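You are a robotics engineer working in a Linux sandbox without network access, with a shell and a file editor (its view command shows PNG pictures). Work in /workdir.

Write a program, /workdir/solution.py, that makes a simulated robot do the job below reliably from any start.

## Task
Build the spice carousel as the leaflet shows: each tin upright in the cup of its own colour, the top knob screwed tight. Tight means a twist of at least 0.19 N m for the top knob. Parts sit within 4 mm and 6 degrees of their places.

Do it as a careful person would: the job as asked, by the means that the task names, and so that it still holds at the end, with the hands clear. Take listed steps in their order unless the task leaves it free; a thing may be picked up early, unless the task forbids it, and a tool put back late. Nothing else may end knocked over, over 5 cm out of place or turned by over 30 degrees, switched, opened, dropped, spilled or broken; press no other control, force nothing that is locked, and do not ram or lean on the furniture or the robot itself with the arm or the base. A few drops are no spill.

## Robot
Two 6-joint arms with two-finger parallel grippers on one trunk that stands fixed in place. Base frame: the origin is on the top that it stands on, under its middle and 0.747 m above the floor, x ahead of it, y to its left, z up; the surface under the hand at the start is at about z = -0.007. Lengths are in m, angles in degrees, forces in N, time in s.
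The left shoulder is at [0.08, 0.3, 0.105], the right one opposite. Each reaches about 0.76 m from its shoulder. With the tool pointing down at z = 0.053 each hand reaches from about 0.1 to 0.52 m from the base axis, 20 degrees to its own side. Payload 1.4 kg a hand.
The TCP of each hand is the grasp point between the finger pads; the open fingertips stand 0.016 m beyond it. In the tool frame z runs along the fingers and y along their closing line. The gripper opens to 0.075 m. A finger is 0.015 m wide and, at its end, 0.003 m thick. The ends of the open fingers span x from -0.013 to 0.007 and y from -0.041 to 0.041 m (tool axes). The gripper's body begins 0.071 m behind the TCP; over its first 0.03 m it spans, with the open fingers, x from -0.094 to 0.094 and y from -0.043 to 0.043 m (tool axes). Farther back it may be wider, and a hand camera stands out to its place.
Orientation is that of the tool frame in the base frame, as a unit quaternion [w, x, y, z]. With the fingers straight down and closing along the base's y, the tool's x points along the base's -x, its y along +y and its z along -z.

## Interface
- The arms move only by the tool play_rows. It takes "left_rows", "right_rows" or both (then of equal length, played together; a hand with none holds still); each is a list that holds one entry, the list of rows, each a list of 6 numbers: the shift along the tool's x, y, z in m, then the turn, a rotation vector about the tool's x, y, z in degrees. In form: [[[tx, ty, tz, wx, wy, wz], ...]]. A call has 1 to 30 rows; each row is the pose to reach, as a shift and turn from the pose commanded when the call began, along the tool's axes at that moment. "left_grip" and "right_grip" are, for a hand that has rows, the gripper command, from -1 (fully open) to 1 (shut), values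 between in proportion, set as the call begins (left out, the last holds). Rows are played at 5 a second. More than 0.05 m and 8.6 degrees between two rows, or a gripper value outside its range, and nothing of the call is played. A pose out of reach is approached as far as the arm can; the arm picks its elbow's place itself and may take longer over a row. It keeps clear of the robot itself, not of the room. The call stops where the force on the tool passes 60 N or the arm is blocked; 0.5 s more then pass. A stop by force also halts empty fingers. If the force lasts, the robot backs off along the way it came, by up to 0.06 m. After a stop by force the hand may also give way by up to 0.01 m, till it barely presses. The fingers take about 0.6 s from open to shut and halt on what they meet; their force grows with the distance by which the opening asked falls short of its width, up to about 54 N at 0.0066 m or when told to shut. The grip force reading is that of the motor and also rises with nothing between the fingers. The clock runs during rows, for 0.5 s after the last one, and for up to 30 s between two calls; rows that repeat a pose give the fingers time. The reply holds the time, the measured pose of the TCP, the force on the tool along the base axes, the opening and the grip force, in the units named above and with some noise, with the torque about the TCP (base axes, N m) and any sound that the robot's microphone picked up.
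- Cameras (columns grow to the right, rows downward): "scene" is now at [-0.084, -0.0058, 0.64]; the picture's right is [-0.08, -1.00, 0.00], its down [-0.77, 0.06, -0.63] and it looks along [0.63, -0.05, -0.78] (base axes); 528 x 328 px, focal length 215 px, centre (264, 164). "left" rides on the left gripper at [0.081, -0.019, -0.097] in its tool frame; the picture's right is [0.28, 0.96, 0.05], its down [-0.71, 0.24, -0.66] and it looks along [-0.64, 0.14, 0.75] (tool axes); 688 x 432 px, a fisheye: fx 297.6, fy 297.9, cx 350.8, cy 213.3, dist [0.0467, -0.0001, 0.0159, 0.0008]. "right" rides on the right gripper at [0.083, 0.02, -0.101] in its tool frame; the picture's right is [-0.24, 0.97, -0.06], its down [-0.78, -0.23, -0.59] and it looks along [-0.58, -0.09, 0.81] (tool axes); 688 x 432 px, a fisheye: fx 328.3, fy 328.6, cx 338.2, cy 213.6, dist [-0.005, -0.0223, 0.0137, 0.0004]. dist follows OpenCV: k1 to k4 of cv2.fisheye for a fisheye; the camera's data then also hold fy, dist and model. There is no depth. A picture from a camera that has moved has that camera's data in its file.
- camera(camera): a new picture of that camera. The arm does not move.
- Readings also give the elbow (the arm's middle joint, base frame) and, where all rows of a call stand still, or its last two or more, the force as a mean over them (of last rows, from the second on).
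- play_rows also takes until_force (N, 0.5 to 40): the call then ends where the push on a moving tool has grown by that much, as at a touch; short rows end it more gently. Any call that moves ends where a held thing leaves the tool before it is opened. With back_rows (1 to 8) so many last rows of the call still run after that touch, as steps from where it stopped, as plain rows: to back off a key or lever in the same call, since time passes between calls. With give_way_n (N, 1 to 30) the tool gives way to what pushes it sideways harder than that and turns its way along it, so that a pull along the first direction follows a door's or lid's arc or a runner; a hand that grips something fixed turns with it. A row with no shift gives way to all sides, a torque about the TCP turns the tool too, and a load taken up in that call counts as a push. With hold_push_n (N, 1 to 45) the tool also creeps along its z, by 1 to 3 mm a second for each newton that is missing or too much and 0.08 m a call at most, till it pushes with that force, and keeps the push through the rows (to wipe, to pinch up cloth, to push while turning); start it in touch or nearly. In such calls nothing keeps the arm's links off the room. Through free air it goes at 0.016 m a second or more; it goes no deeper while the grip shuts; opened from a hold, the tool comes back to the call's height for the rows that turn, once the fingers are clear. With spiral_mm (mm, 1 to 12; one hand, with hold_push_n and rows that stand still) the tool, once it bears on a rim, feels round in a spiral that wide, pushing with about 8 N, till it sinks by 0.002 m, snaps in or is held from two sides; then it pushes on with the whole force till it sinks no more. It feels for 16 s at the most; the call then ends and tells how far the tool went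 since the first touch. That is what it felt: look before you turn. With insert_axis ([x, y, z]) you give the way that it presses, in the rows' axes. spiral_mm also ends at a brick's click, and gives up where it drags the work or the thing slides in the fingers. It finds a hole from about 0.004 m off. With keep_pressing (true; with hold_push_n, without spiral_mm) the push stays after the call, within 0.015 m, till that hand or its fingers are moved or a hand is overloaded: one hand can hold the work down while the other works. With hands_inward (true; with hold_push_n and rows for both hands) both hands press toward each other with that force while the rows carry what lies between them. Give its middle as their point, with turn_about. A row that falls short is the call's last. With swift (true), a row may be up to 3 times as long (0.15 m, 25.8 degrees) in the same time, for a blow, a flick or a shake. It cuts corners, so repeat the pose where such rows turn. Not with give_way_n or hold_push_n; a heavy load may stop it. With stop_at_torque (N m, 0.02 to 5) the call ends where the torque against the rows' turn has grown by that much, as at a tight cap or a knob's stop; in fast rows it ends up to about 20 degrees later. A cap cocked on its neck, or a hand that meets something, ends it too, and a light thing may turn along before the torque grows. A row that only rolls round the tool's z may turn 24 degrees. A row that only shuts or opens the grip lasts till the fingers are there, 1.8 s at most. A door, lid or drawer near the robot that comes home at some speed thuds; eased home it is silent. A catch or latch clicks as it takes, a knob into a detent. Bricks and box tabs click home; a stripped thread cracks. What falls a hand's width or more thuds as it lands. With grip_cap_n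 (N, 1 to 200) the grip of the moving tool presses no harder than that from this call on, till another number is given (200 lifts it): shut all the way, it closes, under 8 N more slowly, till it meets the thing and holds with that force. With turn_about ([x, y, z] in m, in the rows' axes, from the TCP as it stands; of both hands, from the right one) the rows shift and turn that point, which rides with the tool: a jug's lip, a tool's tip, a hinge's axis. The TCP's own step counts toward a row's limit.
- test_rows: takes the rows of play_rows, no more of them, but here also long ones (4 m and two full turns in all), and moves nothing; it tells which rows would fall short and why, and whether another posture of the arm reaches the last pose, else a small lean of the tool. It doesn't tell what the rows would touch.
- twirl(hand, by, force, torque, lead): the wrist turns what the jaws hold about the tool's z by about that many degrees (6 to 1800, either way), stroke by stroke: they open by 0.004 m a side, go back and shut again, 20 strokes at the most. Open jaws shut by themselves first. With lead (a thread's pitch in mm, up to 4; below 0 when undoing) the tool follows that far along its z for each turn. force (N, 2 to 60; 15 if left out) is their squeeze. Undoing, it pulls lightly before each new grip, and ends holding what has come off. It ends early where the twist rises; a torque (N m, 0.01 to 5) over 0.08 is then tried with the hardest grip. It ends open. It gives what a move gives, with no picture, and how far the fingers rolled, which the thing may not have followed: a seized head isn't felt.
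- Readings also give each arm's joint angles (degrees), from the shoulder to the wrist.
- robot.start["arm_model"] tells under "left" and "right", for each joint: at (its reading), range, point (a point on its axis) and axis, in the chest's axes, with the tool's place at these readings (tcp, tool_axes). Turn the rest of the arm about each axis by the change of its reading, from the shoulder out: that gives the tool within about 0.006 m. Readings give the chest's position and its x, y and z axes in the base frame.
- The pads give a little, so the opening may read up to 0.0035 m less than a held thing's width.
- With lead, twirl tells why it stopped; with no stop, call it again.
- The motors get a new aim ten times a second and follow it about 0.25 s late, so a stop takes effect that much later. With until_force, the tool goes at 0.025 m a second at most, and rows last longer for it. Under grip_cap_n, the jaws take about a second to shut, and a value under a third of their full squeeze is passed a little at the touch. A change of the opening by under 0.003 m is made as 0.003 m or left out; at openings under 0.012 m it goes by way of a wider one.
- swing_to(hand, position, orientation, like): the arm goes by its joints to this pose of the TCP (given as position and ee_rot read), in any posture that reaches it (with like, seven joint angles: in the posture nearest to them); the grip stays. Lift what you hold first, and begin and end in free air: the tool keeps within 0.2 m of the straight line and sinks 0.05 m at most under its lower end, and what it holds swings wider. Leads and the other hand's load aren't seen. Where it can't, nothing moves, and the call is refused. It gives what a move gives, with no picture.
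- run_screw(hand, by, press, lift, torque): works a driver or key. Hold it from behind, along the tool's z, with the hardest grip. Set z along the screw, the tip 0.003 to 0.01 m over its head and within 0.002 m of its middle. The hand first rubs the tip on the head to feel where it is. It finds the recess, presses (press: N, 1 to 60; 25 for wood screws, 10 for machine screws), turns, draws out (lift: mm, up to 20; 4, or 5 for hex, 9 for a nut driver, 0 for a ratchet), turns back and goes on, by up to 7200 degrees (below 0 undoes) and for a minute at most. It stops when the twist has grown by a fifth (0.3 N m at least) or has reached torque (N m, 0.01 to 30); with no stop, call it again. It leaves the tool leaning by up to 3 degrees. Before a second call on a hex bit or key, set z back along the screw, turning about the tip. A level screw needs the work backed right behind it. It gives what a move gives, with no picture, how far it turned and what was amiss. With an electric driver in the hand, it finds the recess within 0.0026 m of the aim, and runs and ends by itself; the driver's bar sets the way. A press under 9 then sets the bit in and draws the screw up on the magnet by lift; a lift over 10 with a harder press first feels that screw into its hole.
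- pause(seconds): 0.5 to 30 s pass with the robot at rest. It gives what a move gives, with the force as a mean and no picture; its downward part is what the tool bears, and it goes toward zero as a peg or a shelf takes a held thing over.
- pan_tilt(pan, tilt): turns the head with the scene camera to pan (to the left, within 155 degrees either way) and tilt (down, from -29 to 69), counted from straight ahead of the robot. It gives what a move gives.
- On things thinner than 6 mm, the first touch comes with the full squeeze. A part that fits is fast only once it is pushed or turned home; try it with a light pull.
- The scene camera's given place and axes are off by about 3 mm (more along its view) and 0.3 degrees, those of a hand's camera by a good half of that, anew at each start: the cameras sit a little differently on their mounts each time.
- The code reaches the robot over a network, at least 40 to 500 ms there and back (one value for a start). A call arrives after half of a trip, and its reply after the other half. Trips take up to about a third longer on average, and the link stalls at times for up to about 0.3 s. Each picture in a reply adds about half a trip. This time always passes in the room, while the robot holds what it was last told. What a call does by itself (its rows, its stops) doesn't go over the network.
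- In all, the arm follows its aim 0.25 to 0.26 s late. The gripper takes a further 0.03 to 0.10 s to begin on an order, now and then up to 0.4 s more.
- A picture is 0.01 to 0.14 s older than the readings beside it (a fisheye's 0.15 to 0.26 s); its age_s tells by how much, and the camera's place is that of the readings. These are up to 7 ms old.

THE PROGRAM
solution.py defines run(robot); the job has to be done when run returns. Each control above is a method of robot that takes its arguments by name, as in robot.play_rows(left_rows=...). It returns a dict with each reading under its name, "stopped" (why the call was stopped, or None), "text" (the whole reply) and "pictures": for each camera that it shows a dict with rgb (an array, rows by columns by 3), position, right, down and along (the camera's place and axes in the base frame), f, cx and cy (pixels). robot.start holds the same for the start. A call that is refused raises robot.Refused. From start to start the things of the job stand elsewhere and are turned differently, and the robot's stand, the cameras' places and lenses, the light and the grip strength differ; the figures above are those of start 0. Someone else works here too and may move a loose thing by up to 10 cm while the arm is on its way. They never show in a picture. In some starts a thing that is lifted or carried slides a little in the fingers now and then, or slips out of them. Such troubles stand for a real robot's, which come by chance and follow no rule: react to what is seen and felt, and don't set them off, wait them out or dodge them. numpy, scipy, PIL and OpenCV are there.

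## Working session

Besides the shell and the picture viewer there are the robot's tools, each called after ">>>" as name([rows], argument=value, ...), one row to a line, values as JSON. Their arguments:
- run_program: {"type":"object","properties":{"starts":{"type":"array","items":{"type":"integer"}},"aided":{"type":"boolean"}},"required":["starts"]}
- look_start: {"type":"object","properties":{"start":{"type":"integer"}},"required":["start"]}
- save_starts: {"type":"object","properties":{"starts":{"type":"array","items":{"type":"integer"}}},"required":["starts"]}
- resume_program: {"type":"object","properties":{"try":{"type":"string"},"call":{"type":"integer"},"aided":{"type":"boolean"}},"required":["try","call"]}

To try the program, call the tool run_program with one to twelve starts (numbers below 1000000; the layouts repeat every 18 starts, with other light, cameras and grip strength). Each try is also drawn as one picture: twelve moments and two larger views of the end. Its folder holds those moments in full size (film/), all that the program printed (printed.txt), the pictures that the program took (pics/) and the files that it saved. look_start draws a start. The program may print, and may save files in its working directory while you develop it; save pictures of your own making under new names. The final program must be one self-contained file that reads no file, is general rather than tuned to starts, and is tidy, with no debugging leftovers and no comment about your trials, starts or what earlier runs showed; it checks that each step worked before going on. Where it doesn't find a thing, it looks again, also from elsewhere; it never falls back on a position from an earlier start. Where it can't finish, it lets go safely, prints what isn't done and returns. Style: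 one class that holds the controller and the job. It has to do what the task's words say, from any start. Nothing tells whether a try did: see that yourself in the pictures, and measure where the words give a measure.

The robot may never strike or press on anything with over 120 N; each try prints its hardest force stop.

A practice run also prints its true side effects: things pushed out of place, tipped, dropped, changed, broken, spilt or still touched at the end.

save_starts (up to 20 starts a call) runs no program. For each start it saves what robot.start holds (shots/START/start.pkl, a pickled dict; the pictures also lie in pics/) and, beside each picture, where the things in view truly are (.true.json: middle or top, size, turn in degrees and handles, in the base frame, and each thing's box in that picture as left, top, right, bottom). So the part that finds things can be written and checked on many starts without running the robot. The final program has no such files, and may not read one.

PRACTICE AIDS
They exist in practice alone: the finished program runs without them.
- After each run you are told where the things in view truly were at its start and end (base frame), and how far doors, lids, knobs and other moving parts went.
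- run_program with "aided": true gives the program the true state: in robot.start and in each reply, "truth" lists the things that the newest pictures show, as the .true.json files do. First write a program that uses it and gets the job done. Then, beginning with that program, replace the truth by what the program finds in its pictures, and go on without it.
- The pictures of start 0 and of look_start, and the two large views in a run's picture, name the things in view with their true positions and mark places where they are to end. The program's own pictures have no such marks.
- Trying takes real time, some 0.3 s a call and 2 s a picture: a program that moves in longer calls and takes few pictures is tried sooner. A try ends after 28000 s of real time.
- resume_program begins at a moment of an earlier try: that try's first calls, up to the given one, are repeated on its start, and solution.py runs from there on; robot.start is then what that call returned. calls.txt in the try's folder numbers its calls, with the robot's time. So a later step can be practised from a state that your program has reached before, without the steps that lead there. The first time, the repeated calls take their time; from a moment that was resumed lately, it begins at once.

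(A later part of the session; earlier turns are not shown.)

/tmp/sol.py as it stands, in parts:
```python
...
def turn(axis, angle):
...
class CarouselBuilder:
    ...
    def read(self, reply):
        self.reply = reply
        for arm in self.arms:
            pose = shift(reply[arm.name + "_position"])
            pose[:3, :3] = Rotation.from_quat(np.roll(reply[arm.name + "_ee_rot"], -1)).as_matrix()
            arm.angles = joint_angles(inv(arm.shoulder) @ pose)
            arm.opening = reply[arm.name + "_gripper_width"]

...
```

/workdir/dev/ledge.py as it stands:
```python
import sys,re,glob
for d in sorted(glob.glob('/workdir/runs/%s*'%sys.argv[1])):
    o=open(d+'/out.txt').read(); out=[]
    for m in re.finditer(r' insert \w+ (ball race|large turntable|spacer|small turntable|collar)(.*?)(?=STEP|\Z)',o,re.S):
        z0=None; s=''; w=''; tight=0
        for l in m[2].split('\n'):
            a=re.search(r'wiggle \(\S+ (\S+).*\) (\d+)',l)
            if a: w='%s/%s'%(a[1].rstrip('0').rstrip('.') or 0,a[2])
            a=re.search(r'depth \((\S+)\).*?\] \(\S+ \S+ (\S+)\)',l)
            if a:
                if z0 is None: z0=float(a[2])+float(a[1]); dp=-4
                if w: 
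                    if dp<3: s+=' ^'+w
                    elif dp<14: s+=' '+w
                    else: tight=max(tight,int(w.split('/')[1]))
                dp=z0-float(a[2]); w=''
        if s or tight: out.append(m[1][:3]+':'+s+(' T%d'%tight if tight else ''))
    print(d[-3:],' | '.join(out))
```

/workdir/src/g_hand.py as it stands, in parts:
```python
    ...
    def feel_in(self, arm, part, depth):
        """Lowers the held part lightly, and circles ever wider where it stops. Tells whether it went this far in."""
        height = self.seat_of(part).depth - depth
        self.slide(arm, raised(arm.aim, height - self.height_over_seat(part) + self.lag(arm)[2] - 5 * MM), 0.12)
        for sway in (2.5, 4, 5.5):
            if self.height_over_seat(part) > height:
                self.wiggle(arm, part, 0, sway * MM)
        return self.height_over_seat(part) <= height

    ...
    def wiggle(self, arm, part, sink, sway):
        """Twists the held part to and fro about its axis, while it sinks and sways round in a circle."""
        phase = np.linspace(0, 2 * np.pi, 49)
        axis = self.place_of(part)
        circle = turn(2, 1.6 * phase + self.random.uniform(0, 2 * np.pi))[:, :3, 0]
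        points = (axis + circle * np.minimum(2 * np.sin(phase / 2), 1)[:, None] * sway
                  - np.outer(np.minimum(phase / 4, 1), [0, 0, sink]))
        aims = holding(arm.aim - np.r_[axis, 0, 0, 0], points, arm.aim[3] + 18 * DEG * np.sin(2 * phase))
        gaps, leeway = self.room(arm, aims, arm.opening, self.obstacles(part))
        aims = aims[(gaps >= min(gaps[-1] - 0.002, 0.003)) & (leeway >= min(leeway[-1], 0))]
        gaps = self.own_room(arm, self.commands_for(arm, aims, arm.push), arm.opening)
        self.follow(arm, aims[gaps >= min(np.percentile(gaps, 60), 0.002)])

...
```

```bash
cd /workdir; grep -A34 "insert .* spacer" runs/050_start150/out.txt | cut -c1-135; grep -A14 "insert .* ball race" runs/050_start147/out.txt | cut -c1-135;  grep -A14 "insert .* ball race" runs/042_start107/out.txt | cut -c1-135
```

```text
 358  699  insert left spacer (286 182 110)(-30 46 0)
 362  705   spot spacer 0.76 #81 E(-2.4 -1.1 1.7)t0 (-2 -1 45)(0 54 1)
 368  713   creep 6 lag (0.1 0.1 -0.4) TRUE(0.0 0.0)t8
 368  713    h (139.5) depth (-3.6) lag (0.1 0.1 -0.4) F [0.4, -1.8, -0.5] (288 184 230)t8 (288 184 99)t0
 369  715    h (136.9) depth (-1.0) lag (-0.8 -0.4 10.4) F [-0.7, 1.3, 2.7] (288 184 228)t10 (288 184 99)t0
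 369  715    wiggle (0.0 2.5) 0
 370  721    h (137.8) depth (-1.9) lag (1.8 -2.8 11.2) F [0.8, 0.3, 2.6] (291 182 229)t10 (288 184 99)t0
 370  721    wiggle (0.0 4.0) 0
 371  727    h (137.9) depth (-2.0) lag (2.1 -2.9 11.4) F [0.0, 0.1, 3.1] (291 181 229)t10 (288 184 99)t0
 371  727    wiggle (0.0 5.5) 0
 372  733    h (138.1) depth (-2.2) lag (3.5 -2.8 11.5) F [-0.7, -0.1, 3.4] (292 182 229)t10 (288 184 99)t0
 374  734   spot spacer 0.74 #82 E(-2.4 -1.8 1.3)t8 (-2 -1 45)(-0 54 1)
 374  734   together left base False 0.25
 374  734   together left base False 0.25
 377  739   creep 3 lag (-0.3 0.3 -0.0) TRUE(1.0 0.0)t7
 377  739    h (139.9) depth (-4.0) lag (-0.3 0.3 -0.0) F [0.1, -0.9, 1.2] (289 184 231)t7 (288 184 99)t0
 378  740    h (135.7) depth (0.2) lag (-0.8 0.8 9.2) F [-1.5, 0.6, 2.6] (288 184 229)t9 (288 184 99)t0
 378  740    wiggle (0.0 2.5) 0
 379  746    h (137.9) depth (-2.0) lag (2.7 -1.8 11.4) F [-1.4, 1.2, 4.0] (293 182 230)t10 (288 184 99)t0
 379  746    wiggle (0.0 4.0) 0
 380  752    h (138.1) depth (-2.2) lag (4.9 -3.6 11.5) F [-0.6, 1.6, 2.6] (296 180 230)t10 (288 184 99)t0
 380  752    wiggle (0.0 5.5) 0
 381  758    h (138.1) depth (-2.2) lag (5.3 -0.4 11.5) F [-0.1, -0.4, 3.2] (296 184 230)t10 (288 184 99)t0
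 383  760   spot spacer 0.68 #83 E(-1.0 -2.3 1.0)t8 (-3 -1 45)(0 53 1)
 383  760   together left base False 0.40
 383  760   together left base False 0.40
 388  766   creep 5 lag (0.5 -0.1 -0.5) TRUE(-3.0 1.0)t7
 388  766    h (139.5) depth (-3.6) lag (0.5 -0.1 -0.5) F [0.3, -0.8, 0.2] (285 185 231)t7 (288 184 99)t0
 389  768    h (126.0) depth (9.9) lag (0.6 0.0 -0.4) F [0.2, 0.4, 0.7] (285 186 217)t7 (288 184 99)t0
 390  770    h (124.0) depth (11.9) lag (-0.4 -0.4 7.7) F [-0.7, 0.3, 2.1] (285 186 216)t8 (288 184 99)t0
 390  770    wiggle (0.0 2.5) 0
 391  776    h (116.7) depth (19.2) lag (1.1 -1.3 0.5) F [1.4, 0.3, 0.8] (286 185 208)t6 (288 184 99)t0
 392  777    h (116.1) depth (19.8) lag (0.8 -1.2 8.8) F [0.1, 0.8, 2.7] (286 185 208)t6 (288 184 99)t0
 392  777    wiggle (-5.3 0.0) 3
 393  783    h (107.5) depth (28.4) lag (2.8 -2.6 -5.0) F [3.2, -1.0, 1.1] (287 184 199)t3 (288 184 99)t0
  75  166  insert right ball race (232 171 30)(70 44 0)
  79  171   spot ball r 0.65 #30 E(4.0 -3.1 0.8)t2 (2 0 12)(-0 44 -0)
  82  175   creep 3 lag (-0.2 0.3 -0.3) TRUE(1.0 4.0)t0
  82  175    h (181.5) depth (-3.7) lag (-0.2 0.3 -0.3) F [-0.3, 0.7, -0.7] (228 175 198)t0 (227 171 93)t0
  83  177    h (178.7) depth (-1.0) lag (-0.2 1.5 10.6) F [-0.6, -1.7, 0.9] (228 176 196)t1 (227 171 93)t0
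  83  177    wiggle (0.0 2.5) 0
  84  183    h (179.0) depth (-1.3) lag (0.2 3.3 10.8) F [-0.2, 0.1, 1.3] (227 178 196)t1 (227 171 93)t0
  84  183    wiggle (0.0 4.0) 0
  85  189    h (178.6) depth (-0.8) lag (0.6 4.1 10.4) F [-1.1, -1.6, -2.7] (227 179 196)t0 (227 171 93)t0
  85  189    wiggle (0.0 5.5) 0
  86  195    h (178.7) depth (-1.0) lag (-1.0 2.1 10.5) F [0.6, 0.5, 0.1] (227 177 196)t0 (227 171 93)t0
  88  196   spot ball r 0.81 #31 E(5.0 -2.7 -0.0)t2 (1 0 12)(0 46 -0)
  90  200   creep 2 lag (0.2 0.3 0.2) TRUE(2.0 5.0)t1
  90  200    h (181.9) depth (-4.2) lag (0.2 0.3 0.2) F [-0.3, 1.6, -1.5] (229 176 199)t1 (227 171 93)t0
  91  201    h (178.9) depth (-1.2) lag (0.7 2.9 10.7) F [-0.1, 2.0, 1.2] (230 179 196)t1 (227 171 93)t0
 130  282  insert left ball race (169 120 31)(-30 38 0)
 132  287   together scene collar False 0.11
 132  287  forget collar (459 70 0)
 132  287   find scene unknown ['collar']
 132  287   glance: moved; unknown ['collar']
Trying again: something has been moved
 132  287 STEP ball race size 1.011 cpu 20
 132  287  insert left ball race (169 120 31)(-30 38 0)
 136  290   spot ball r 0.88 #54 E(-0.7 -1.2 1.4)t1 (-1 -0 12)(0 37 0)
 139  294   creep 3 lag (-0.0 0.1 -0.4) TRUE(-1.0 1.0)t0
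 140  296    h (178.2) depth (10.4) lag (-0.0 0.3 -1.4) F [-0.1, -0.6, -1.5] (169 121 196)t0 (171 121 97)t0
 141  297    h (176.7) depth (11.9) lag (-0.4 -0.2 6.0) F [-0.2, 0.6, 2.4] (170 121 195)t1 (171 121 97)t0
 141  297    wiggle 3
 142  303    h (165.5) depth (23.1) lag (-0.9 0.5 -6.6) F [2.1, -0.8, -1.2] (169 122 184)t0 (170 122 97)t0
 142  303    wiggle 3
 143  308    h (145.3) depth (43.3) lag (-1.3 1.0 -7.6) F [1.5, 0.5, -1.5] (169 122 163)t0 (169 122 97)t0
 144  310    h (145.6) depth (43.0) lag (-0.2 1.4 1.7) F [-1.3, 0.2, 0.1] (169 122 163)t0 (169 122 97)t0
 144  310    wiggle 3
 145  316    h (134.1) depth (54.5) lag (-1.2 1.7 -7.3) F [-0.1, -0.3, -1.2] (169 123 152)t1 (169 122 97)t0
 146  317    h (134.2) depth (54.5) lag (-0.7 1.7 0.6) F [-1.0, 1.8, -0.8] (169 123 152)t1 (169 123 97)t0
 150  324   lean (168 121 164)(-10 53 0) (0.0)
 150  324    h (130.3) depth (58.3) lag (-1.0 1.6 -3.3) F [-0.5, -0.1, -1.7] (169 122 148)t3 (169 123 97)t0
```

```bash
cd /workdir; python - <<'EOF'
s=open('dev/ledge.py').read()
s=s.replace("            a=re.search(r'depth","            a=re.search(r'wiggle (\\d+)',l)\n            if a: w='/'+a[1]\n            a=re.search(r'depth")
open('dev/ledge.py','w').write(s)
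EOF
python dev/ledge.py 042; python dev/ledge.py 046; python dev/ledge.py 037
```

```text
105 bal: /3 /6 T12 | lar: /3 /6 /9 /12 /15 T12 | spa: /3 /6 /9 T6
106 bal: /3 /6 /9 /12 /15 T15 | lar: /3 T3 | spa: T3 | col: /3 /6 /9 /12 /15 T15
107 bal: /3 T3 | lar: /3 T3 | col: /3 /6 /9 /12 T9
108 bal: /3 /6 /9 T6 | lar: /3 /6 /9 /12 T9 | spa: /3 T3 | sma: /3 T21 | col: /3 T3
109 bal: /3 T3 | lar: /3 /6 T3 | spa: /3 T3 | col: /3 T3
110 
111 bal: /3 T21 | lar: /3 /6 /9 /12 /15 /18 /21 T18 | spa: /3 T3
114 bal: /3 T6 | lar: /3 T3 | spa: /3 /6 /9 /12 /15 /18 /21 /21 /21 /21 /21 /21 /21 /21 /21 | spa: T3 | sma: /3 /6 T6 | col: /3 /6 /9 /12 /15 T15
136 
141 bal: T3 | lar: /3 /6 T6
142 bal: /3 T21
100 bal: /3 T6 | sma: /3 T3 | col: /3 T3
101 bal: /3 T3 | lar: /3 /6 /9 /12 T9 | spa: T3 | col: /3 T3
102 bal: /3 /6 T3 | lar: /3 T3 | spa: /3 /6 /9 /12 | sma: T3 | col: /3 T3
103 bal: /3 /6 /9 /12 T21 | spa: /3 /6 /9 /12 /15 T12 | sma: /3 T3 | col: /3 /6 /9 T9
```

```bash
cd /workdir && python - <<'EOF'
def sub(f,a,b):
    s=open(f).read(); assert s.count(a)==1,(f,a,s.count(a)); open(f,'w').write(s.replace(a,b))
g='src/g_hand.py'
sub(g,'''        circle = turn(2, 1.6 * phase + self.random.uniform(0, 2 * np.pi))[:, :3, 0]
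        points = (axis + circle * np.minimum(2 * np.sin(phase / 2), 1)[:, None] * sway
                  - np.outer(np.minimum(phase / 4, 1), [0, 0, sink]))
''','''        star = turn(2, phase / 2 + self.random.uniform(0, 2 * np.pi))[:, :3, 0] * np.sin(3 * phase)[:, None]
        points = axis + sway * star - np.outer(np.minimum(phase / 4, 1), [0, 0, sink])
''')
sub(g,"while it sinks and sways round in a circle.","while it sinks and sways to all sides in a star.")
sub(g,"and circles ever wider where it stops.","and sways ever wider where it stops.")
EOF
rm -rf /tmp/src_051; cp -r src /tmp/src_051; TR=24 sh mk.sh ""
```

```text
(no output)
```

>>> run_program(starts=[152,153,155,156,157,158,160,161,162,164,165,167], aided=true)

```text
start 152: the program ran to its end; ended at 2926 s after 1270 calls; force stops 0; side effects: none; picture: runs/051_start152/film.png
truly, at the start (base frame, m): carousel base middle [0.324, 0.216, 0.104], turned -14.0 degrees; ball race middle [0.452, 0.187, 0.005], turned -53.0 degrees; paprika tin middle [0.448, -0.036, 0.027], turned 76.0 degrees; turmeric tin middle [0.009, -0.163, 0.027], turned -147.0 degrees; oregano tin middle [0.178, 0.277, 0.027], turned -79.0 degrees; cinnamon tin middle [0.164, 0.106, 0.027], turned -5.0 degrees; poppy tin middle [0.267, -0.114, 0.027], turned -137.0 degrees; garlic tin middle [0.456, -0.128, 0.027], turned 47.0 degrees; large turntable middle [0.201, 0.583, 0.017], turned -72.0 degrees; cumin tin middle [0.347, 0.036, 0.027], turned 137.0 degrees; sumac tin middle [0.191, -0.047, 0.027], turned 155.0 degrees; pepper tin middle [0.307, 0.357, 0.027], turned -96.0 degrees; ginger tin middle [0.532, -0.073, 0.027], turned -14.0 degrees; small turntable middle [0.453, 0.404,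 0.027], turned -75.0 degrees; spacer column middle [0.356, -0.099, 0.027], turned 141.0 degrees; brass collar middle [0.45, 0.276, 0.005], turned 64.0 degrees
truly, at the end (base frame, m): paprika tin middle [0.279, 0.153, 0.064], turned 86.0 degrees; turmeric tin middle [0.355, 0.146, 0.064], turned -128.0 degrees; poppy tin middle [0.292, 0.286, 0.064], turned -69.0 degrees; garlic tin middle [0.247, 0.223, 0.064], turned 117.0 degrees; large turntable middle [0.323, 0.216, 0.048], turned -156.0 degrees; cumin tin middle [0.359, 0.179, 0.158], turned 156.0 degrees; sumac tin middle [0.361, 0.252, 0.158], turned -96.0 degrees; pepper tin middle [0.287, 0.252, 0.158], turned -85.0 degrees; ginger tin middle [0.286, 0.179, 0.158], turned 16.0 degrees; small turntable middle [0.323, 0.216, 0.152], turned -90.0 degrees; brass collar middle [0.324, 0.216, 0.187], turned 126.0 degrees; top knob middle [0.324, 0.216, 0.214], turned -66.0 degrees

start 153: the program ran to its end; ended at 1779 s after 925 calls; force stops 0; side effects: none; picture: runs/051_start153/film.png
truly, at the start (base frame, m): carousel base middle [0.263, 0.21, 0.107], turned -92.0 degrees; ball race middle [0.284, 0.365, 0.006], turned 13.0 degrees; paprika tin middle [0.167, -0.029, 0.029], turned 122.0 degrees; turmeric tin middle [0.289, 0.044, 0.029], turned -49.0 degrees; oregano tin middle [0.473, 0.029, 0.029], turned -122.0 degrees; cinnamon tin middle [0.473, 0.207, 0.029], turned 147.0 degrees; poppy tin middle [0.477, -0.092, 0.029], turned -96.0 degrees; garlic tin middle [0.432, -0.25, 0.029], turned -85.0 degrees; large turntable middle [0.488, 0.615, 0.019], turned -108.0 degrees; cumin tin middle [0.31, -0.202, 0.029], turned 129.0 degrees; sumac tin middle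 [0.407, 0.036, 0.029], turned 108.0 degrees; pepper tin middle [0.301, -0.102, 0.029], turned -52.0 degrees; ginger tin middle [0.377, -0.09, 0.029], turned -78.0 degrees; small turntable middle [0.45, 0.35, 0.029], turned -92.0 degrees; spacer column middle [0.28, -0.032, 0.029], turned 68.0 degrees; brass collar middle [0.542, -0.029, 0.006], turned 103.0 degrees
truly, at the end (base frame, m): paprika tin middle [0.189, 0.231, 0.066], turned 172.0 degrees; turmeric tin middle [0.208, 0.155, 0.066], turned -40.0 degrees; oregano tin middle [0.284, 0.135, 0.066], turned -84.0 degrees; garlic tin middle [0.243, 0.286, 0.066], turned -65.0 degrees; large turntable middle [0.264, 0.211, 0.05], turned 135.0 degrees; cumin tin middle [0.275, 0.159, 0.162], turned 130.0 degrees; sumac tin middle [0.316, 0.224, 0.162], turned 148.0 degrees; pepper tin middle [0.252, 0.263, 0.162], turned -32.0 degrees; ginger tin middle [0.212, 0.199, 0.162], turned -38.0 degrees; small turntable middle [0.264, 0.211, 0.156], turned -122.0 degrees; brass collar middle [0.264, 0.21, 0.192], turned 122.0 degrees; top knob middle [0.264, 0.211, 0.219], turned 176.0 degrees

start 155: the program ran to its end; ended at 1416 s after 756 calls; force stops 0; side effects: none; picture: runs/051_start155/film.png
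truly, at the start (base frame, m): carousel base middle [0.272, 0.117, 0.092], turned -94.0 degrees; ball race middle [0.513, 0.041, -0.003], turned 137.0 degrees; paprika tin middle [0.487, 0.138, 0.018], turned 178.0 degrees; turmeric tin middle [0.253, -0.167, 0.018], turned 160.0 degrees; oregano tin middle [0.477, -0.04, 0.018], turned 119.0 degrees; cinnamon tin middle [0.523, -0.165, 0.018], turned 169.0 degrees; poppy tin middle [0.4, -0.103, 0.018], turned 83.0 degrees; garlic tin middle [0.33, -0.057, 0.018], turned 162.0 degrees; large turntable middle [0.212, 0.493, 0.009], turned 17.0 degrees; cumin tin middle [0.153, -0.214, 0.018], turned 52.0 degrees; sumac tin middle [0.342, -0.404, 0.018], turned -30.0 degrees; pepper tin middle [0.423, 0.169, 0.018], turned 134.0 degrees; ginger tin middle [0.431, -0.184, 0.018], turned 126.0 degrees; small turntable middle [0.451, 0.345, 0.019], turned -90.0 degrees; spacer column middle [0.43, 0.002, 0.019], turned 100.0 degrees; brass collar middle [0.186, -0.049, -0.003], turned 176.0 degrees
truly, at the end (base frame, m): paprika tin middle [0.254, 0.045, 0.054], turned 148.0 degrees; cinnamon tin middle [0.289, 0.188, 0.054], turned 151.0 degrees; poppy tin middle [0.218, 0.166, 0.054], turned 94.0 degrees; garlic tin middle [0.201, 0.095, 0.054], turned -138.0 degrees; large turntable middle [0.272, 0.116, 0.038], turned -134.0 degrees; cumin tin middle [0.267, 0.067, 0.144], turned 23.0 degrees; sumac tin middle [0.322, 0.112, 0.144], turned 10.0 degrees; pepper tin middle [0.276, 0.167, 0.144], turned 134.0 degrees; ginger tin middle [0.222, 0.122, 0.144], turned 126.0 degrees; small turntable middle [0.272, 0.116, 0.139], turned -141.0 degrees; brass collar middle [0.272, 0.117, 0.173], turned 147.0 degrees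; top knob middle [0.272, 0.116, 0.198], turned 171.0 degrees

start 156: the program ran to its end; ended at 1661 s after 854 calls; force stops 0; side effects: none; picture: runs/051_start156/film.png
truly, at the start (base frame, m): carousel base middle [0.291, 0.127, 0.101], turned -102.0 degrees; ball race middle [0.393, -0.251, 0.004], turned -5.0 degrees; paprika tin middle [0.369, -0.028, 0.026], turned -94.0 degrees; turmeric tin middle [0.247, -0.344, 0.026], turned -15.0 degrees; oregano tin middle [0.434, -0.048, 0.026], turned 104.0 degrees; cinnamon tin middle [0.205, -0.188, 0.026], turned 16.0 degrees; poppy tin middle [0.42, 0.02, 0.026], turned -86.0 degrees; garlic tin middle [0.291, 0.313, 0.026], turned 152.0 degrees; large turntable middle [0.32, 0.542, 0.016], turned -108.0 degrees; cumin tin middle [0.459, 0.129, 0.026], turned 56.0 degrees; sumac tin middle [0.16, 0.17, 0.026], turned -54.0 degrees; pepper tin middle [0.199, -0.023, 0.026], turned -99.0 degrees; ginger tin middle [0.325, -0.167, 0.026], turned 18.0 degrees; small turntable middle [0.421, 0.326, 0.026], turned -78.0 degrees; spacer column middle [0.386, -0.188, 0.026], turned 160.0 degrees; brass collar middle [0.278, 0.012, 0.004], turned 174.0 degrees
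truly, at the end (base frame, m): paprika tin middle [0.219, 0.106, 0.062], turned -175.0 degrees; turmeric tin middle [0.272, 0.053, 0.062], turned 27.0 degrees; poppy tin middle [0.31, 0.2, 0.062], turned -66.0 degrees; garlic tin middle [0.236, 0.179, 0.062], turned -180.0 degrees; large turntable middle [0.291, 0.127, 0.047], turned 166.0 degrees; cumin tin middle [0.306, 0.078, 0.155], turned 66.0 degrees; sumac tin middle [0.34, 0.141, 0.155], turned -24.0 degrees; pepper tin middle [0.276, 0.175, 0.155], turned -90.0 degrees; ginger tin middle [0.242, 0.11, 0.155], turned 78.0 degrees; small turntable middle [0.291, 0.126, 0.15], turned -118.0 degrees; brass collar middle [0.291, 0.126, 0.184], turned -176.0 degrees; top knob middle [0.291, 0.126, 0.21], turned -48.0 degrees

start 157: the program ran to its end; ended at 1457 s after 762 calls; force stops 0; side effects: none; picture: runs/051_start157/film.png
truly, at the start (base frame, m): carousel base middle [0.336, 0.189, 0.089], turned -111.0 degrees; ball race middle [0.219, 0.283, 0.0], turned 0.0 degrees; paprika tin middle [0.153, -0.266, 0.02], turned 151.0 degrees; turmeric tin middle [0.351, -0.1, 0.02], turned 97.0 degrees; oregano tin middle [0.44, -0.034, 0.02], turned 84.0 degrees; cinnamon tin middle [0.235, 0.387, 0.02], turned -7.0 degrees; poppy tin middle [0.27, 0.023, 0.02], turned 117.0 degrees; garlic tin middle [0.427, 0.032, 0.02], turned 58.0 degrees; large turntable middle [0.478, 0.529, 0.011], turned 70.0 degrees; cumin tin middle [0.358, 0.01, 0.02], turned -110.0 degrees; sumac tin middle [0.428, -0.115, 0.02], turned -167.0 degrees; pepper tin middle [0.492, 0.141, 0.02], turned 74.0 degrees; ginger tin middle [0.209, 0.144, 0.02], turned 36.0 degrees; small turntable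 middle [0.459, 0.319, 0.021], turned -106.0 degrees; spacer column middle [0.176, -0.023, 0.021], turned 30.0 degrees; brass collar middle [0.493, 0.22, 0.0], turned -65.0 degrees
truly, at the end (base frame, m): turmeric tin middle [0.318, 0.256, 0.054], turned 87.0 degrees; oregano tin middle [0.269, 0.206, 0.054], turned 106.0 degrees; cinnamon tin middle [0.288, 0.14, 0.054], turned -117.0 degrees; poppy tin middle [0.355, 0.123, 0.054], turned 138.0 degrees; large turntable middle [0.336, 0.189, 0.039], turned 16.0 degrees; cumin tin middle [0.344, 0.143, 0.139], turned -119.0 degrees; sumac tin middle [0.383, 0.197, 0.139], turned -107.0 degrees; pepper tin middle [0.327, 0.235, 0.139], turned -5.0 degrees; ginger tin middle [0.29, 0.181, 0.139], turned 37.0 degrees; small turntable middle [0.336, 0.189, 0.134], turned -125.0 degrees; brass collar middle [0.336, 0.189, 0.165], turned -54.0 degrees; top knob middle [0.336, 0.189, 0.189], turned -150.0 degrees

start 158: the program ran to its end; ended at 1493 s after 799 calls; force stops 0; side effects: none; picture: runs/051_start158/film.png
truly, at the start (base frame, m): carousel base middle [0.276, 0.157, 0.102], turned -77.0 degrees; ball race middle [0.095, 0.171, 0.003], turned 152.0 degrees; paprika tin middle [0.446, 0.124, 0.025], turned -160.0 degrees; turmeric tin middle [0.221, -0.074, 0.025], turned -44.0 degrees; oregano tin middle [0.284, -0.188, 0.025], turned -102.0 degrees; cinnamon tin middle [0.097, 0.082, 0.025], turned 71.0 degrees; poppy tin middle [0.424, -0.172, 0.025], turned 160.0 degrees; garlic tin middle [0.218, 0.05, 0.025], turned -54.0 degrees; large turntable middle [0.225, 0.494, 0.015], turned 15.0 degrees; cumin tin middle [0.337, -0.049, 0.025], turned 176.0 degrees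; sumac tin middle [0.396, 0.246, 0.025], turned -96.0 degrees; pepper tin middle [0.452, 0.054, 0.025], turned 171.0 degrees; ginger tin middle [0.456, -0.033, 0.025], turned 4.0 degrees; small turntable middle [0.439, 0.417, 0.026], turned 99.0 degrees; spacer column middle [0.26, 0.294, 0.026], turned -38.0 degrees; brass collar middle [0.4, 0.108, 0.003], turned -166.0 degrees
truly, at the end (base frame, m): paprika tin middle [0.326, 0.099, 0.062], turned -129.0 degrees; oregano tin middle [0.3, 0.23, 0.062], turned -62.0 degrees; cinnamon tin middle [0.225, 0.214, 0.062], turned 137.0 degrees; poppy tin middle [0.2, 0.142, 0.062], turned -130.0 degrees; garlic tin middle [0.251, 0.084, 0.062], turned -22.0 degrees; large turntable middle [0.276, 0.157, 0.046], turned -79.0 degrees; cumin tin middle [0.272, 0.21, 0.157], turned 166.0 degrees; sumac tin middle [0.224, 0.153, 0.157], turned 153.0 degrees; pepper tin middle [0.279, 0.105, 0.157], turned 121.0 degrees; ginger tin middle [0.328, 0.16, 0.157], turned 34.0 degrees; small turntable middle [0.276, 0.157, 0.151], turned 49.0 degrees; brass collar middle [0.276, 0.157, 0.186], turned 125.0 degrees; top knob middle [0.276, 0.157, 0.213], turned -44.0 degrees

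start 160: the program ran to its end; ended at 1377 s after 719 calls; force stops 0; side effects: none; picture: runs/051_start160/film.png
truly, at the start (base frame, m): carousel base middle [0.312, 0.181, 0.088], turned -97.0 degrees; ball race middle [0.196, 0.317, -0.004], turned -86.0 degrees; paprika tin middle [0.462, 0.045, 0.017], turned -177.0 degrees; turmeric tin middle [0.126, 0.01, 0.017], turned 33.0 degrees; oregano tin middle [0.477, 0.274, 0.017], turned -173.0 degrees; cinnamon tin middle [0.241, -0.005, 0.017], turned -6.0 degrees; poppy tin middle [0.225, -0.218, 0.017], turned -123.0 degrees; garlic tin middle [0.276, -0.12, 0.017], turned 118.0 degrees; large turntable middle [0.156, 0.5, 0.008], turned -89.0 degrees; cumin tin middle [0.37, -0.285, 0.017], turned -139.0 degrees; sumac tin middle [0.323, -0.017, 0.017], turned -150.0 degrees; pepper tin middle [0.46, 0.139, 0.017], turned -78.0 degrees; ginger tin middle [0.155, 0.148, 0.017], turned 132.0 degrees; small turntable middle [0.376, 0.41, 0.017], turned -91.0 degrees; spacer column middle [0.207, 0.068, 0.017], turned 132.0 degrees; brass collar middle [0.479, -0.011, -0.004], turned 17.0 degrees
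truly, at the end (base frame, m): paprika tin middle [0.248, 0.174, 0.051], turned 150.0 degrees; turmeric tin middle [0.225, 0.106, 0.051], turned 20.0 degrees; oregano tin middle [0.272, 0.051, 0.051], turned 166.0 degrees; garlic tin middle [0.317, 0.188, 0.051], turned 158.0 degrees; large turntable middle [0.295, 0.12, 0.036], turned 101.0 degrees; cumin tin middle [0.279, 0.074, 0.139], turned -79.0 degrees; sumac tin middle [0.341, 0.106, 0.139], turned -160.0 degrees; pepper tin middle [0.31, 0.167, 0.139], turned -109.0 degrees; ginger tin middle [0.248, 0.136, 0.139], turned 112.0 degrees; small turntable middle [0.295, 0.12, 0.134], turned -153.0 degrees; brass collar middle [0.294, 0.12, 0.166], turned 48.0 degrees; top knob middle [0.295, 0.12, 0.191], turned -11.0 degrees

start 161: the program ran to its end; ended at 1786 s after 842 calls; force stops 0; side effects: none; picture: runs/051_start161/film.png
truly, at the start (base frame, m): carousel base middle [0.171, 0.121, 0.097], turned 161.0 degrees; ball race middle [0.462, 0.069, -0.002], turned 26.0 degrees; paprika tin middle [0.375, 0.071, 0.02], turned 31.0 degrees; turmeric tin middle [0.26, -0.33, 0.02], turned 138.0 degrees; oregano tin middle [0.048, -0.149, 0.02], turned -84.0 degrees; cinnamon tin middle [0.263, -0.017, 0.02], turned -5.0 degrees; poppy tin middle [0.507, -0.256, 0.02], turned -63.0 degrees; garlic tin middle [0.303, -0.12, 0.02], turned 85.0 degrees; large turntable middle [0.207, 0.509, 0.011], turned 65.0 degrees; cumin tin middle [0.399, -0.155, 0.02], turned -33.0 degrees; sumac tin middle [0.185, -0.257, 0.02], turned 143.0 degrees; pepper tin middle [0.374, -0.069, 0.02], turned -143.0 degrees; ginger tin middle [0.237, -0.104, 0.02], turned -108.0 degrees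; small turntable middle [0.4, 0.24, 0.021], turned -108.0 degrees; spacer column middle [0.194, -0.02, 0.021], turned -120.0 degrees; brass collar middle [0.528, -0.125, -0.002], turned 36.0 degrees
truly, at the end (base frame, m): paprika tin middle [0.184, 0.046, 0.057], turned 12.0 degrees; cinnamon tin middle [0.156, 0.196, 0.057], turned 56.0 degrees; poppy tin middle [0.098, 0.145, 0.057], turned 7.0 degrees; garlic tin middle [0.113, 0.07, 0.057], turned 175.0 degrees; large turntable middle [0.171, 0.121, 0.041], turned -109.0 degrees; cumin tin middle [0.133, 0.085, 0.151], turned 17.0 degrees; sumac tin middle [0.207, 0.084, 0.151], turned 173.0 degrees; pepper tin middle [0.208, 0.157, 0.151], turned -162.0 degrees; ginger tin middle [0.134, 0.159, 0.151], turned -98.0 degrees; small turntable middle [0.171, 0.121, 0.145], turned 179.0 degrees; brass collar middle [0.17, 0.121, 0.18], turned 64.0 degrees; top knob middle [0.171, 0.121, 0.206], turned 34.0 degrees

start 162: the program ran to its end; ended at 3154 s after 1443 calls; force stops 0; side effects: none; picture: runs/051_start162/film.png
truly, at the start (base frame, m): carousel base middle [0.385, 0.194, 0.095], turned -108.0 degrees; ball race middle [0.099, 0.143, -0.001], turned -8.0 degrees; paprika tin middle [0.22, -0.112, 0.021], turned 116.0 degrees; turmeric tin middle [0.138, 0.063, 0.021], turned 134.0 degrees; oregano tin middle [0.288, -0.291, 0.021], turned -60.0 degrees; cinnamon tin middle [0.465, 0.016, 0.021], turned 67.0 degrees; poppy tin middle [0.38, -0.016, 0.021], turned 176.0 degrees; garlic tin middle [0.333, -0.195, 0.021], turned 26.0 degrees; large turntable middle [0.411, 0.57, 0.011], turned 119.0 degrees; cumin tin middle [0.48, 0.106, 0.021], turned 108.0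 degrees; sumac tin middle [0.459, -0.138, 0.021], turned -69.0 degrees; pepper tin middle [0.227, 0.146, 0.021], turned 146.0 degrees; ginger tin middle [0.325, 0.079, 0.021], turned 144.0 degrees; small turntable middle [0.478, 0.339, 0.021], turned -92.0 degrees; spacer column middle [0.295, -0.071, 0.021], turned 151.0 degrees; brass collar middle [0.346, -0.096, -0.001], turned 178.0 degrees
truly, at the end (base frame, m): paprika tin middle [0.381, 0.269, 0.056], turned -173.0 degrees; turmeric tin middle [0.318, 0.23, 0.056], turned -105.0 degrees; oregano tin middle [0.32, 0.155, 0.056], turned -91.0 degrees; cinnamon tin middle [0.386, 0.12, 0.056], turned 55.0 degrees; large turntable middle [0.384, 0.195, 0.041], turned 62.0 degrees; cumin tin middle [0.391, 0.145, 0.148], turned 67.0 degrees; sumac tin middle [0.434, 0.203, 0.148], turned -9.0 degrees; pepper tin middle [0.377, 0.246, 0.148], turned -164.0 degrees; ginger tin middle [0.333, 0.188, 0.148], turned 156.0 degrees; small turntable middle [0.384, 0.195, 0.142], turned -127.0 degrees; brass collar middle [0.384, 0.195, 0.176], turned -173.0 degrees; top knob middle [0.384, 0.195, 0.202], turned -167.0 degrees

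start 164: the program ran to its end; ended at 2386 s after 1216 calls; force stops 0; side effects: none; picture: runs/051_start164/film.png
truly, at the start (base frame, m): carousel base middle [0.326, 0.165, 0.096], turned -75.0 degrees; paprika tin middle [0.389, -0.085, 0.02], turned 47.0 degrees; turmeric tin middle [0.396, 0.051, 0.02], turned 82.0 degrees; oregano tin middle [0.313, 0.002, 0.02], turned 18.0 degrees; cinnamon tin middle [0.306, -0.358, 0.02], turned -129.0 degrees; poppy tin middle [0.222, -0.049, 0.02], turned -39.0 degrees; garlic tin middle [0.555, -0.15, 0.02], turned 161.0 degrees; large turntable middle [0.303, 0.607, 0.011], turned -172.0 degrees; cumin tin middle [0.111, 0.01, 0.02], turned -36.0 degrees; sumac tin middle [0.25, -0.117, 0.02], turned 59.0 degrees; pepper tin middle [0.11, -0.151, 0.02], turned 19.0 degrees; ginger tin middle [0.474, -0.262, 0.02], turned -118.0 degrees; small turntable middle [0.405, 0.362, 0.021], turned -77.0 degrees; spacer column middle [0.457, -0.192, 0.021], turned -61.0 degrees; brass collar middle [0.464, -0.07, -0.001], turned -91.0 degrees; top knob middle [0.356, -0.169, 0.01], turned -63.0 degrees
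truly, at the end (base frame, m): paprika tin middle [0.264, 0.209, 0.057], turned 137.0 degrees; turmeric tin middle [0.256, 0.135, 0.057], turned 73.0 degrees; oregano tin middle [0.317, 0.09, 0.057], turned 58.0 degrees; large turntable middle [0.325, 0.165, 0.041], turned 114.0 degrees; cumin tin middle [0.321, 0.115, 0.15], turned 13.0 degrees; sumac tin middle [0.376, 0.161, 0.15], turned 127.0 degrees; pepper tin middle [0.331, 0.217, 0.15], turned 57.0 degrees; ginger tin middle [0.274, 0.172, 0.15], turned -98.0 degrees; small turntable middle [0.326, 0.166, 0.144], turned -141.0 degrees; brass collar middle [0.325, 0.166, 0.179], turned -102.0 degrees; top knob middle [0.326, 0.165, 0.205], turned 34.0 degrees

start 165: the program ran to its end; ended at 2629 s after 840 calls; force stops 0; side effects: none; picture: runs/051_start165/film.png
truly, at the start (base frame, m): carousel base middle [0.227, 0.171, 0.093], turned -30.0 degrees; ball race middle [0.359, 0.007, 0.002], turned -15.0 degrees; paprika tin middle [0.532, -0.203, 0.022], turned -21.0 degrees; turmeric tin middle [0.489, -0.279, 0.022], turned -132.0 degrees; oregano tin middle [0.367, 0.067, 0.022], turned -75.0 degrees; cinnamon tin middle [0.455, 0.003, 0.022], turned 67.0 degrees; poppy tin middle [0.4, -0.175, 0.022], turned 127.0 degrees; garlic tin middle [0.164, -0.453, 0.022], turned -42.0 degrees; large turntable middle [0.274, 0.438, 0.013], turned -114.0 degrees; cumin tin middle [0.366, -0.281, 0.022], turned 57.0 degrees; sumac tin middle [0.144, 0.011, 0.022], turned 52.0 degrees; pepper tin middle [0.208, -0.253, 0.022], turned 95.0 degrees; ginger tin middle [0.434, -0.108, 0.022], turned -7.0 degrees; small turntable middle [0.417, 0.222, 0.023], turned -84.0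 degrees; spacer column middle [0.486, -0.099, 0.023], turned -87.0 degrees; brass collar middle [0.21, -0.168, 0.002], turned 163.0 degrees
truly, at the end (base frame, m): carousel base middle [0.228, 0.171, 0.093], turned -28.0 degrees; paprika tin middle [0.164, 0.198, 0.056], turned 39.0 degrees; turmeric tin middle [0.171, 0.128, 0.056], turned -82.0 degrees; oregano tin middle [0.367, 0.067, 0.022], turned -75.0 degrees; cinnamon tin middle [0.293, 0.142, 0.057], turned 98.0 degrees; poppy tin middle [0.4, -0.175, 0.022], turned 127.0 degrees; garlic tin middle [0.164, -0.453, 0.022], turned -42.0 degrees; large turntable middle [0.229, 0.17, 0.042], turned 126.0 degrees; cumin tin middle [0.366, -0.281, 0.022], turned 57.0 degrees; sumac tin middle [0.144, 0.011, 0.022], turned 52.0 degrees; pepper tin middle [0.208, -0.253, 0.022], turned 95.0 degrees; ginger tin middle [0.434, -0.108, 0.022], turned -7.0 degrees; small turntable middle [0.417, 0.222, 0.023], turned -84.0 degrees; spacer column middle [0.486, -0.099, 0.023], turned -87.0 degrees; brass collar middle [0.21, -0.168, 0.002], turned 163.0 degrees; top knob middle [0.314, -0.085, 0.012], turned -120.0 degrees

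start 167: the program ran to its end; ended at 1583 s after 763 calls; force stops 0; side effects: none; picture: runs/051_start167/film.png
truly, at the start (base frame, m): carousel base middle [0.177, 0.093, 0.095], turned 135.0 degrees; ball race middle [0.482, 0.056, 0.0], turned -156.0 degrees; paprika tin middle [0.38, -0.253, 0.021], turned 10.0 degrees; turmeric tin middle [0.182, -0.471, 0.021], turned -47.0 degrees; oregano tin middle [0.37, -0.163, 0.021], turned 121.0 degrees; cinnamon tin middle [0.291, -0.15, 0.021], turned -83.0 degrees; poppy tin middle [0.276, -0.223, 0.021], turned 53.0 degrees; garlic tin middle [0.176, -0.075, 0.021], turned 95.0 degrees; large turntable middle [0.362, 0.428, 0.012], turned -166.0 degrees; cumin tin middle [0.549, -0.266, 0.021], turned 136.0 degrees; sumac tin middle [0.416, -0.395, 0.021], turned -142.0 degrees; pepper tin middle [0.467, -0.116, 0.021], turned 129.0 degrees; ginger tin middle [0.159, -0.23, 0.021], turned 25.0 degrees; small turntable middle [0.438, 0.183, 0.022], turned -98.0 degrees; spacer column middle [0.322, -0.09, 0.022], turned 92.0 degrees; brass collar middle [0.312, -0.002, 0.0], turned 18.0 degrees
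truly, at the end (base frame, m): carousel base middle [0.176, 0.09, 0.095], turned 135.0 degrees; paprika tin middle [0.163, 0.164, 0.057], turned 78.0 degrees; turmeric tin middle [0.107, 0.116, 0.057], turned 82.0 degrees; oregano tin middle [0.119, 0.042, 0.057], turned -138.0 degrees; cinnamon tin middle [0.189, 0.018, 0.057], turned -104.0 degrees; large turntable middle [0.176, 0.091, 0.041], turned 70.0 degrees; cumin tin middle [0.181, 0.04, 0.148], turned -134.0 degrees; sumac tin middle [0.226, 0.095, 0.148], turned -92.0 degrees; pepper tin middle [0.172, 0.141, 0.148], turned -171.0 degrees; ginger tin middle [0.127, 0.085, 0.148], turned 75.0 degrees; small turntable middle [0.177, 0.09, 0.143], turned -130.0 degrees; brass collar middle [0.177, 0.09, 0.176], turned 97.0 degrees; top knob middle [0.176, 0.09, 0.202], turned 64.0 degrees
```

```bash
cd /workdir; for d in runs/051_*; do echo "== $d"; grep -h "Trying again\|HEARD\|built\|Not done\|END\|Error\|audit" $d/out.txt | sed 's/^[-0-9. ]*//' | cut -c1-90 | uniq -c; done; python dev/ledge.py 051
```

```text
== runs/051_start152
      1 audit ['sumac']
      4 Trying again: not all parts can be found
      1 END real 3015 sim 2924 cpu 329
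== runs/051_start153
      1 Trying again: the paprika is not where it was
      1 audit []
      1 The carousel is built. The knob was tightened with 0.40 N m.
      1 END real 2433 sim 1778 cpu 59
== runs/051_start155
      1 audit []
      1 The carousel is built. The knob was tightened with 0.52 N m.
      1 END real 1851 sim 1416 cpu 47
== runs/051_start156
      1 Trying again: the cinnamon is not where it was
      1 audit []
      1 The carousel is built. The knob was tightened with 0.54 N m.
      1 END real 2154 sim 1661 cpu 58
== runs/051_start157
      1 audit []
      1 The carousel is built. The knob was tightened with 0.56 N m.
      1 END real 2185 sim 1456 cpu 45
== runs/051_start158
      1 Trying again: the cinnamon is not where it was
      1 audit []
      1 The carousel is built. The knob was tightened with 0.48 N m.
      1 END real 1836 sim 1492 cpu 61
== runs/051_start160
      1 Trying again: something has been moved
      1 audit []
      1 The carousel is built. The knob was tightened with 0.48 N m.
      1 END real 1777 sim 1376 cpu 45
== runs/051_start161
      1 audit []
      1 The carousel is built. The knob was tightened with 0.45 N m.
      1 END real 2502 sim 1785 cpu 57
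== runs/051_start162
      1 Trying again: the ginger is not where it was
      1 audit ['sumac']
      4 Trying again: not all parts can be found
      1 END real 3240 sim 3152 cpu 375
== runs/051_start164
      3 Trying again: no hand can reach the ball race
      2 Trying again: a pose was out of reach
      1 Trying again: no hand can reach the ball race
      3 Trying again: a pose was out of reach
      1 Trying again: it found no way there; nothing moved
      1 Trying again: no hand can reach the ball race
      1 Trying again: a pose was out of reach
      1 audit ['sumac']
      2 Trying again: not all parts can be found
      1 END real 2595 sim 2384 cpu 203
== runs/051_start165
      6 Trying again: the poppy is not where it was
      2 Trying again: not all parts can be found
      1 Not done: poppy, oregano, garlic, spacer, small turntable, cumin, pepper, sumac, ginger, c
      1 END real 2030 sim 2628 cpu 394
== runs/051_start167
      1 Trying again: something has been moved
      1 audit []
      1 The carousel is built. The knob was tightened with 0.57 N m.
      1 END real 1965 sim 1583 cpu 51
152 bal: T3
153 bal: 2.5/0 T6 | lar: 2.5/0 T3 | spa: ^2.5/0 2.5/0 4/0 5.5/0 0/3 T3
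155 lar: 2.5/0 4/0 5.5/0 0/3 T3 | sma: 2.5/0 4/0 5.5/0 0/3 2/6 T3 | col: 2.5/0 4/0
156 bal: 2.5/0 4/0 T3 | spa: T3 | sma: T3
157 bal: ^2.5/0 2.5/0 4/0 5.5/0 0/3 0/6 T15 | spa: 2.5/0 4/0 5.5/0 0/3 2/6 T3 | col: 2.5/0 4/0 5.5/0 0/3 2/6 4/9 6/12 T15
158 bal: T6 | lar: 2.5/0 | spa: T3 | col: 2.5/0
160 bal: 2.5/0 T9 | lar: ^2.5/0 2.5/0 4/0 5.5/0 0/3 2/6 T3 | col: 2.5/0
161 lar: T3 | spa: ^2.5/0 2.5/0 4/0 5.5/0 0/3 T3 | sma: 2.5/0 T3 | col: 2.5/0 4/0
162 bal: 2.5/0 T3 | lar: 2.5/0 4/0 | spa: ^2.5/0 2.5/0 4/0 5.5/0 0/3 2/6 4/9 6/12 T9 | col: 2.5/0
164 bal: 2.5/0 | lar: 2.5/0 | spa: 2.5/0 4/0 T3
165 bal: ^2.5/0 ^4/0 ^5.5/0 ^2.5/0 ^4/0 ^5.5/0 2.5/0 4/0 5.5/0 T18 | lar: 2.5/0
167 bal: T3 | spa: ^2.5/0 2.5/0 4/0 5.5/0 0/3 2/6 4/9 6/12 T9 | sma: T3
```

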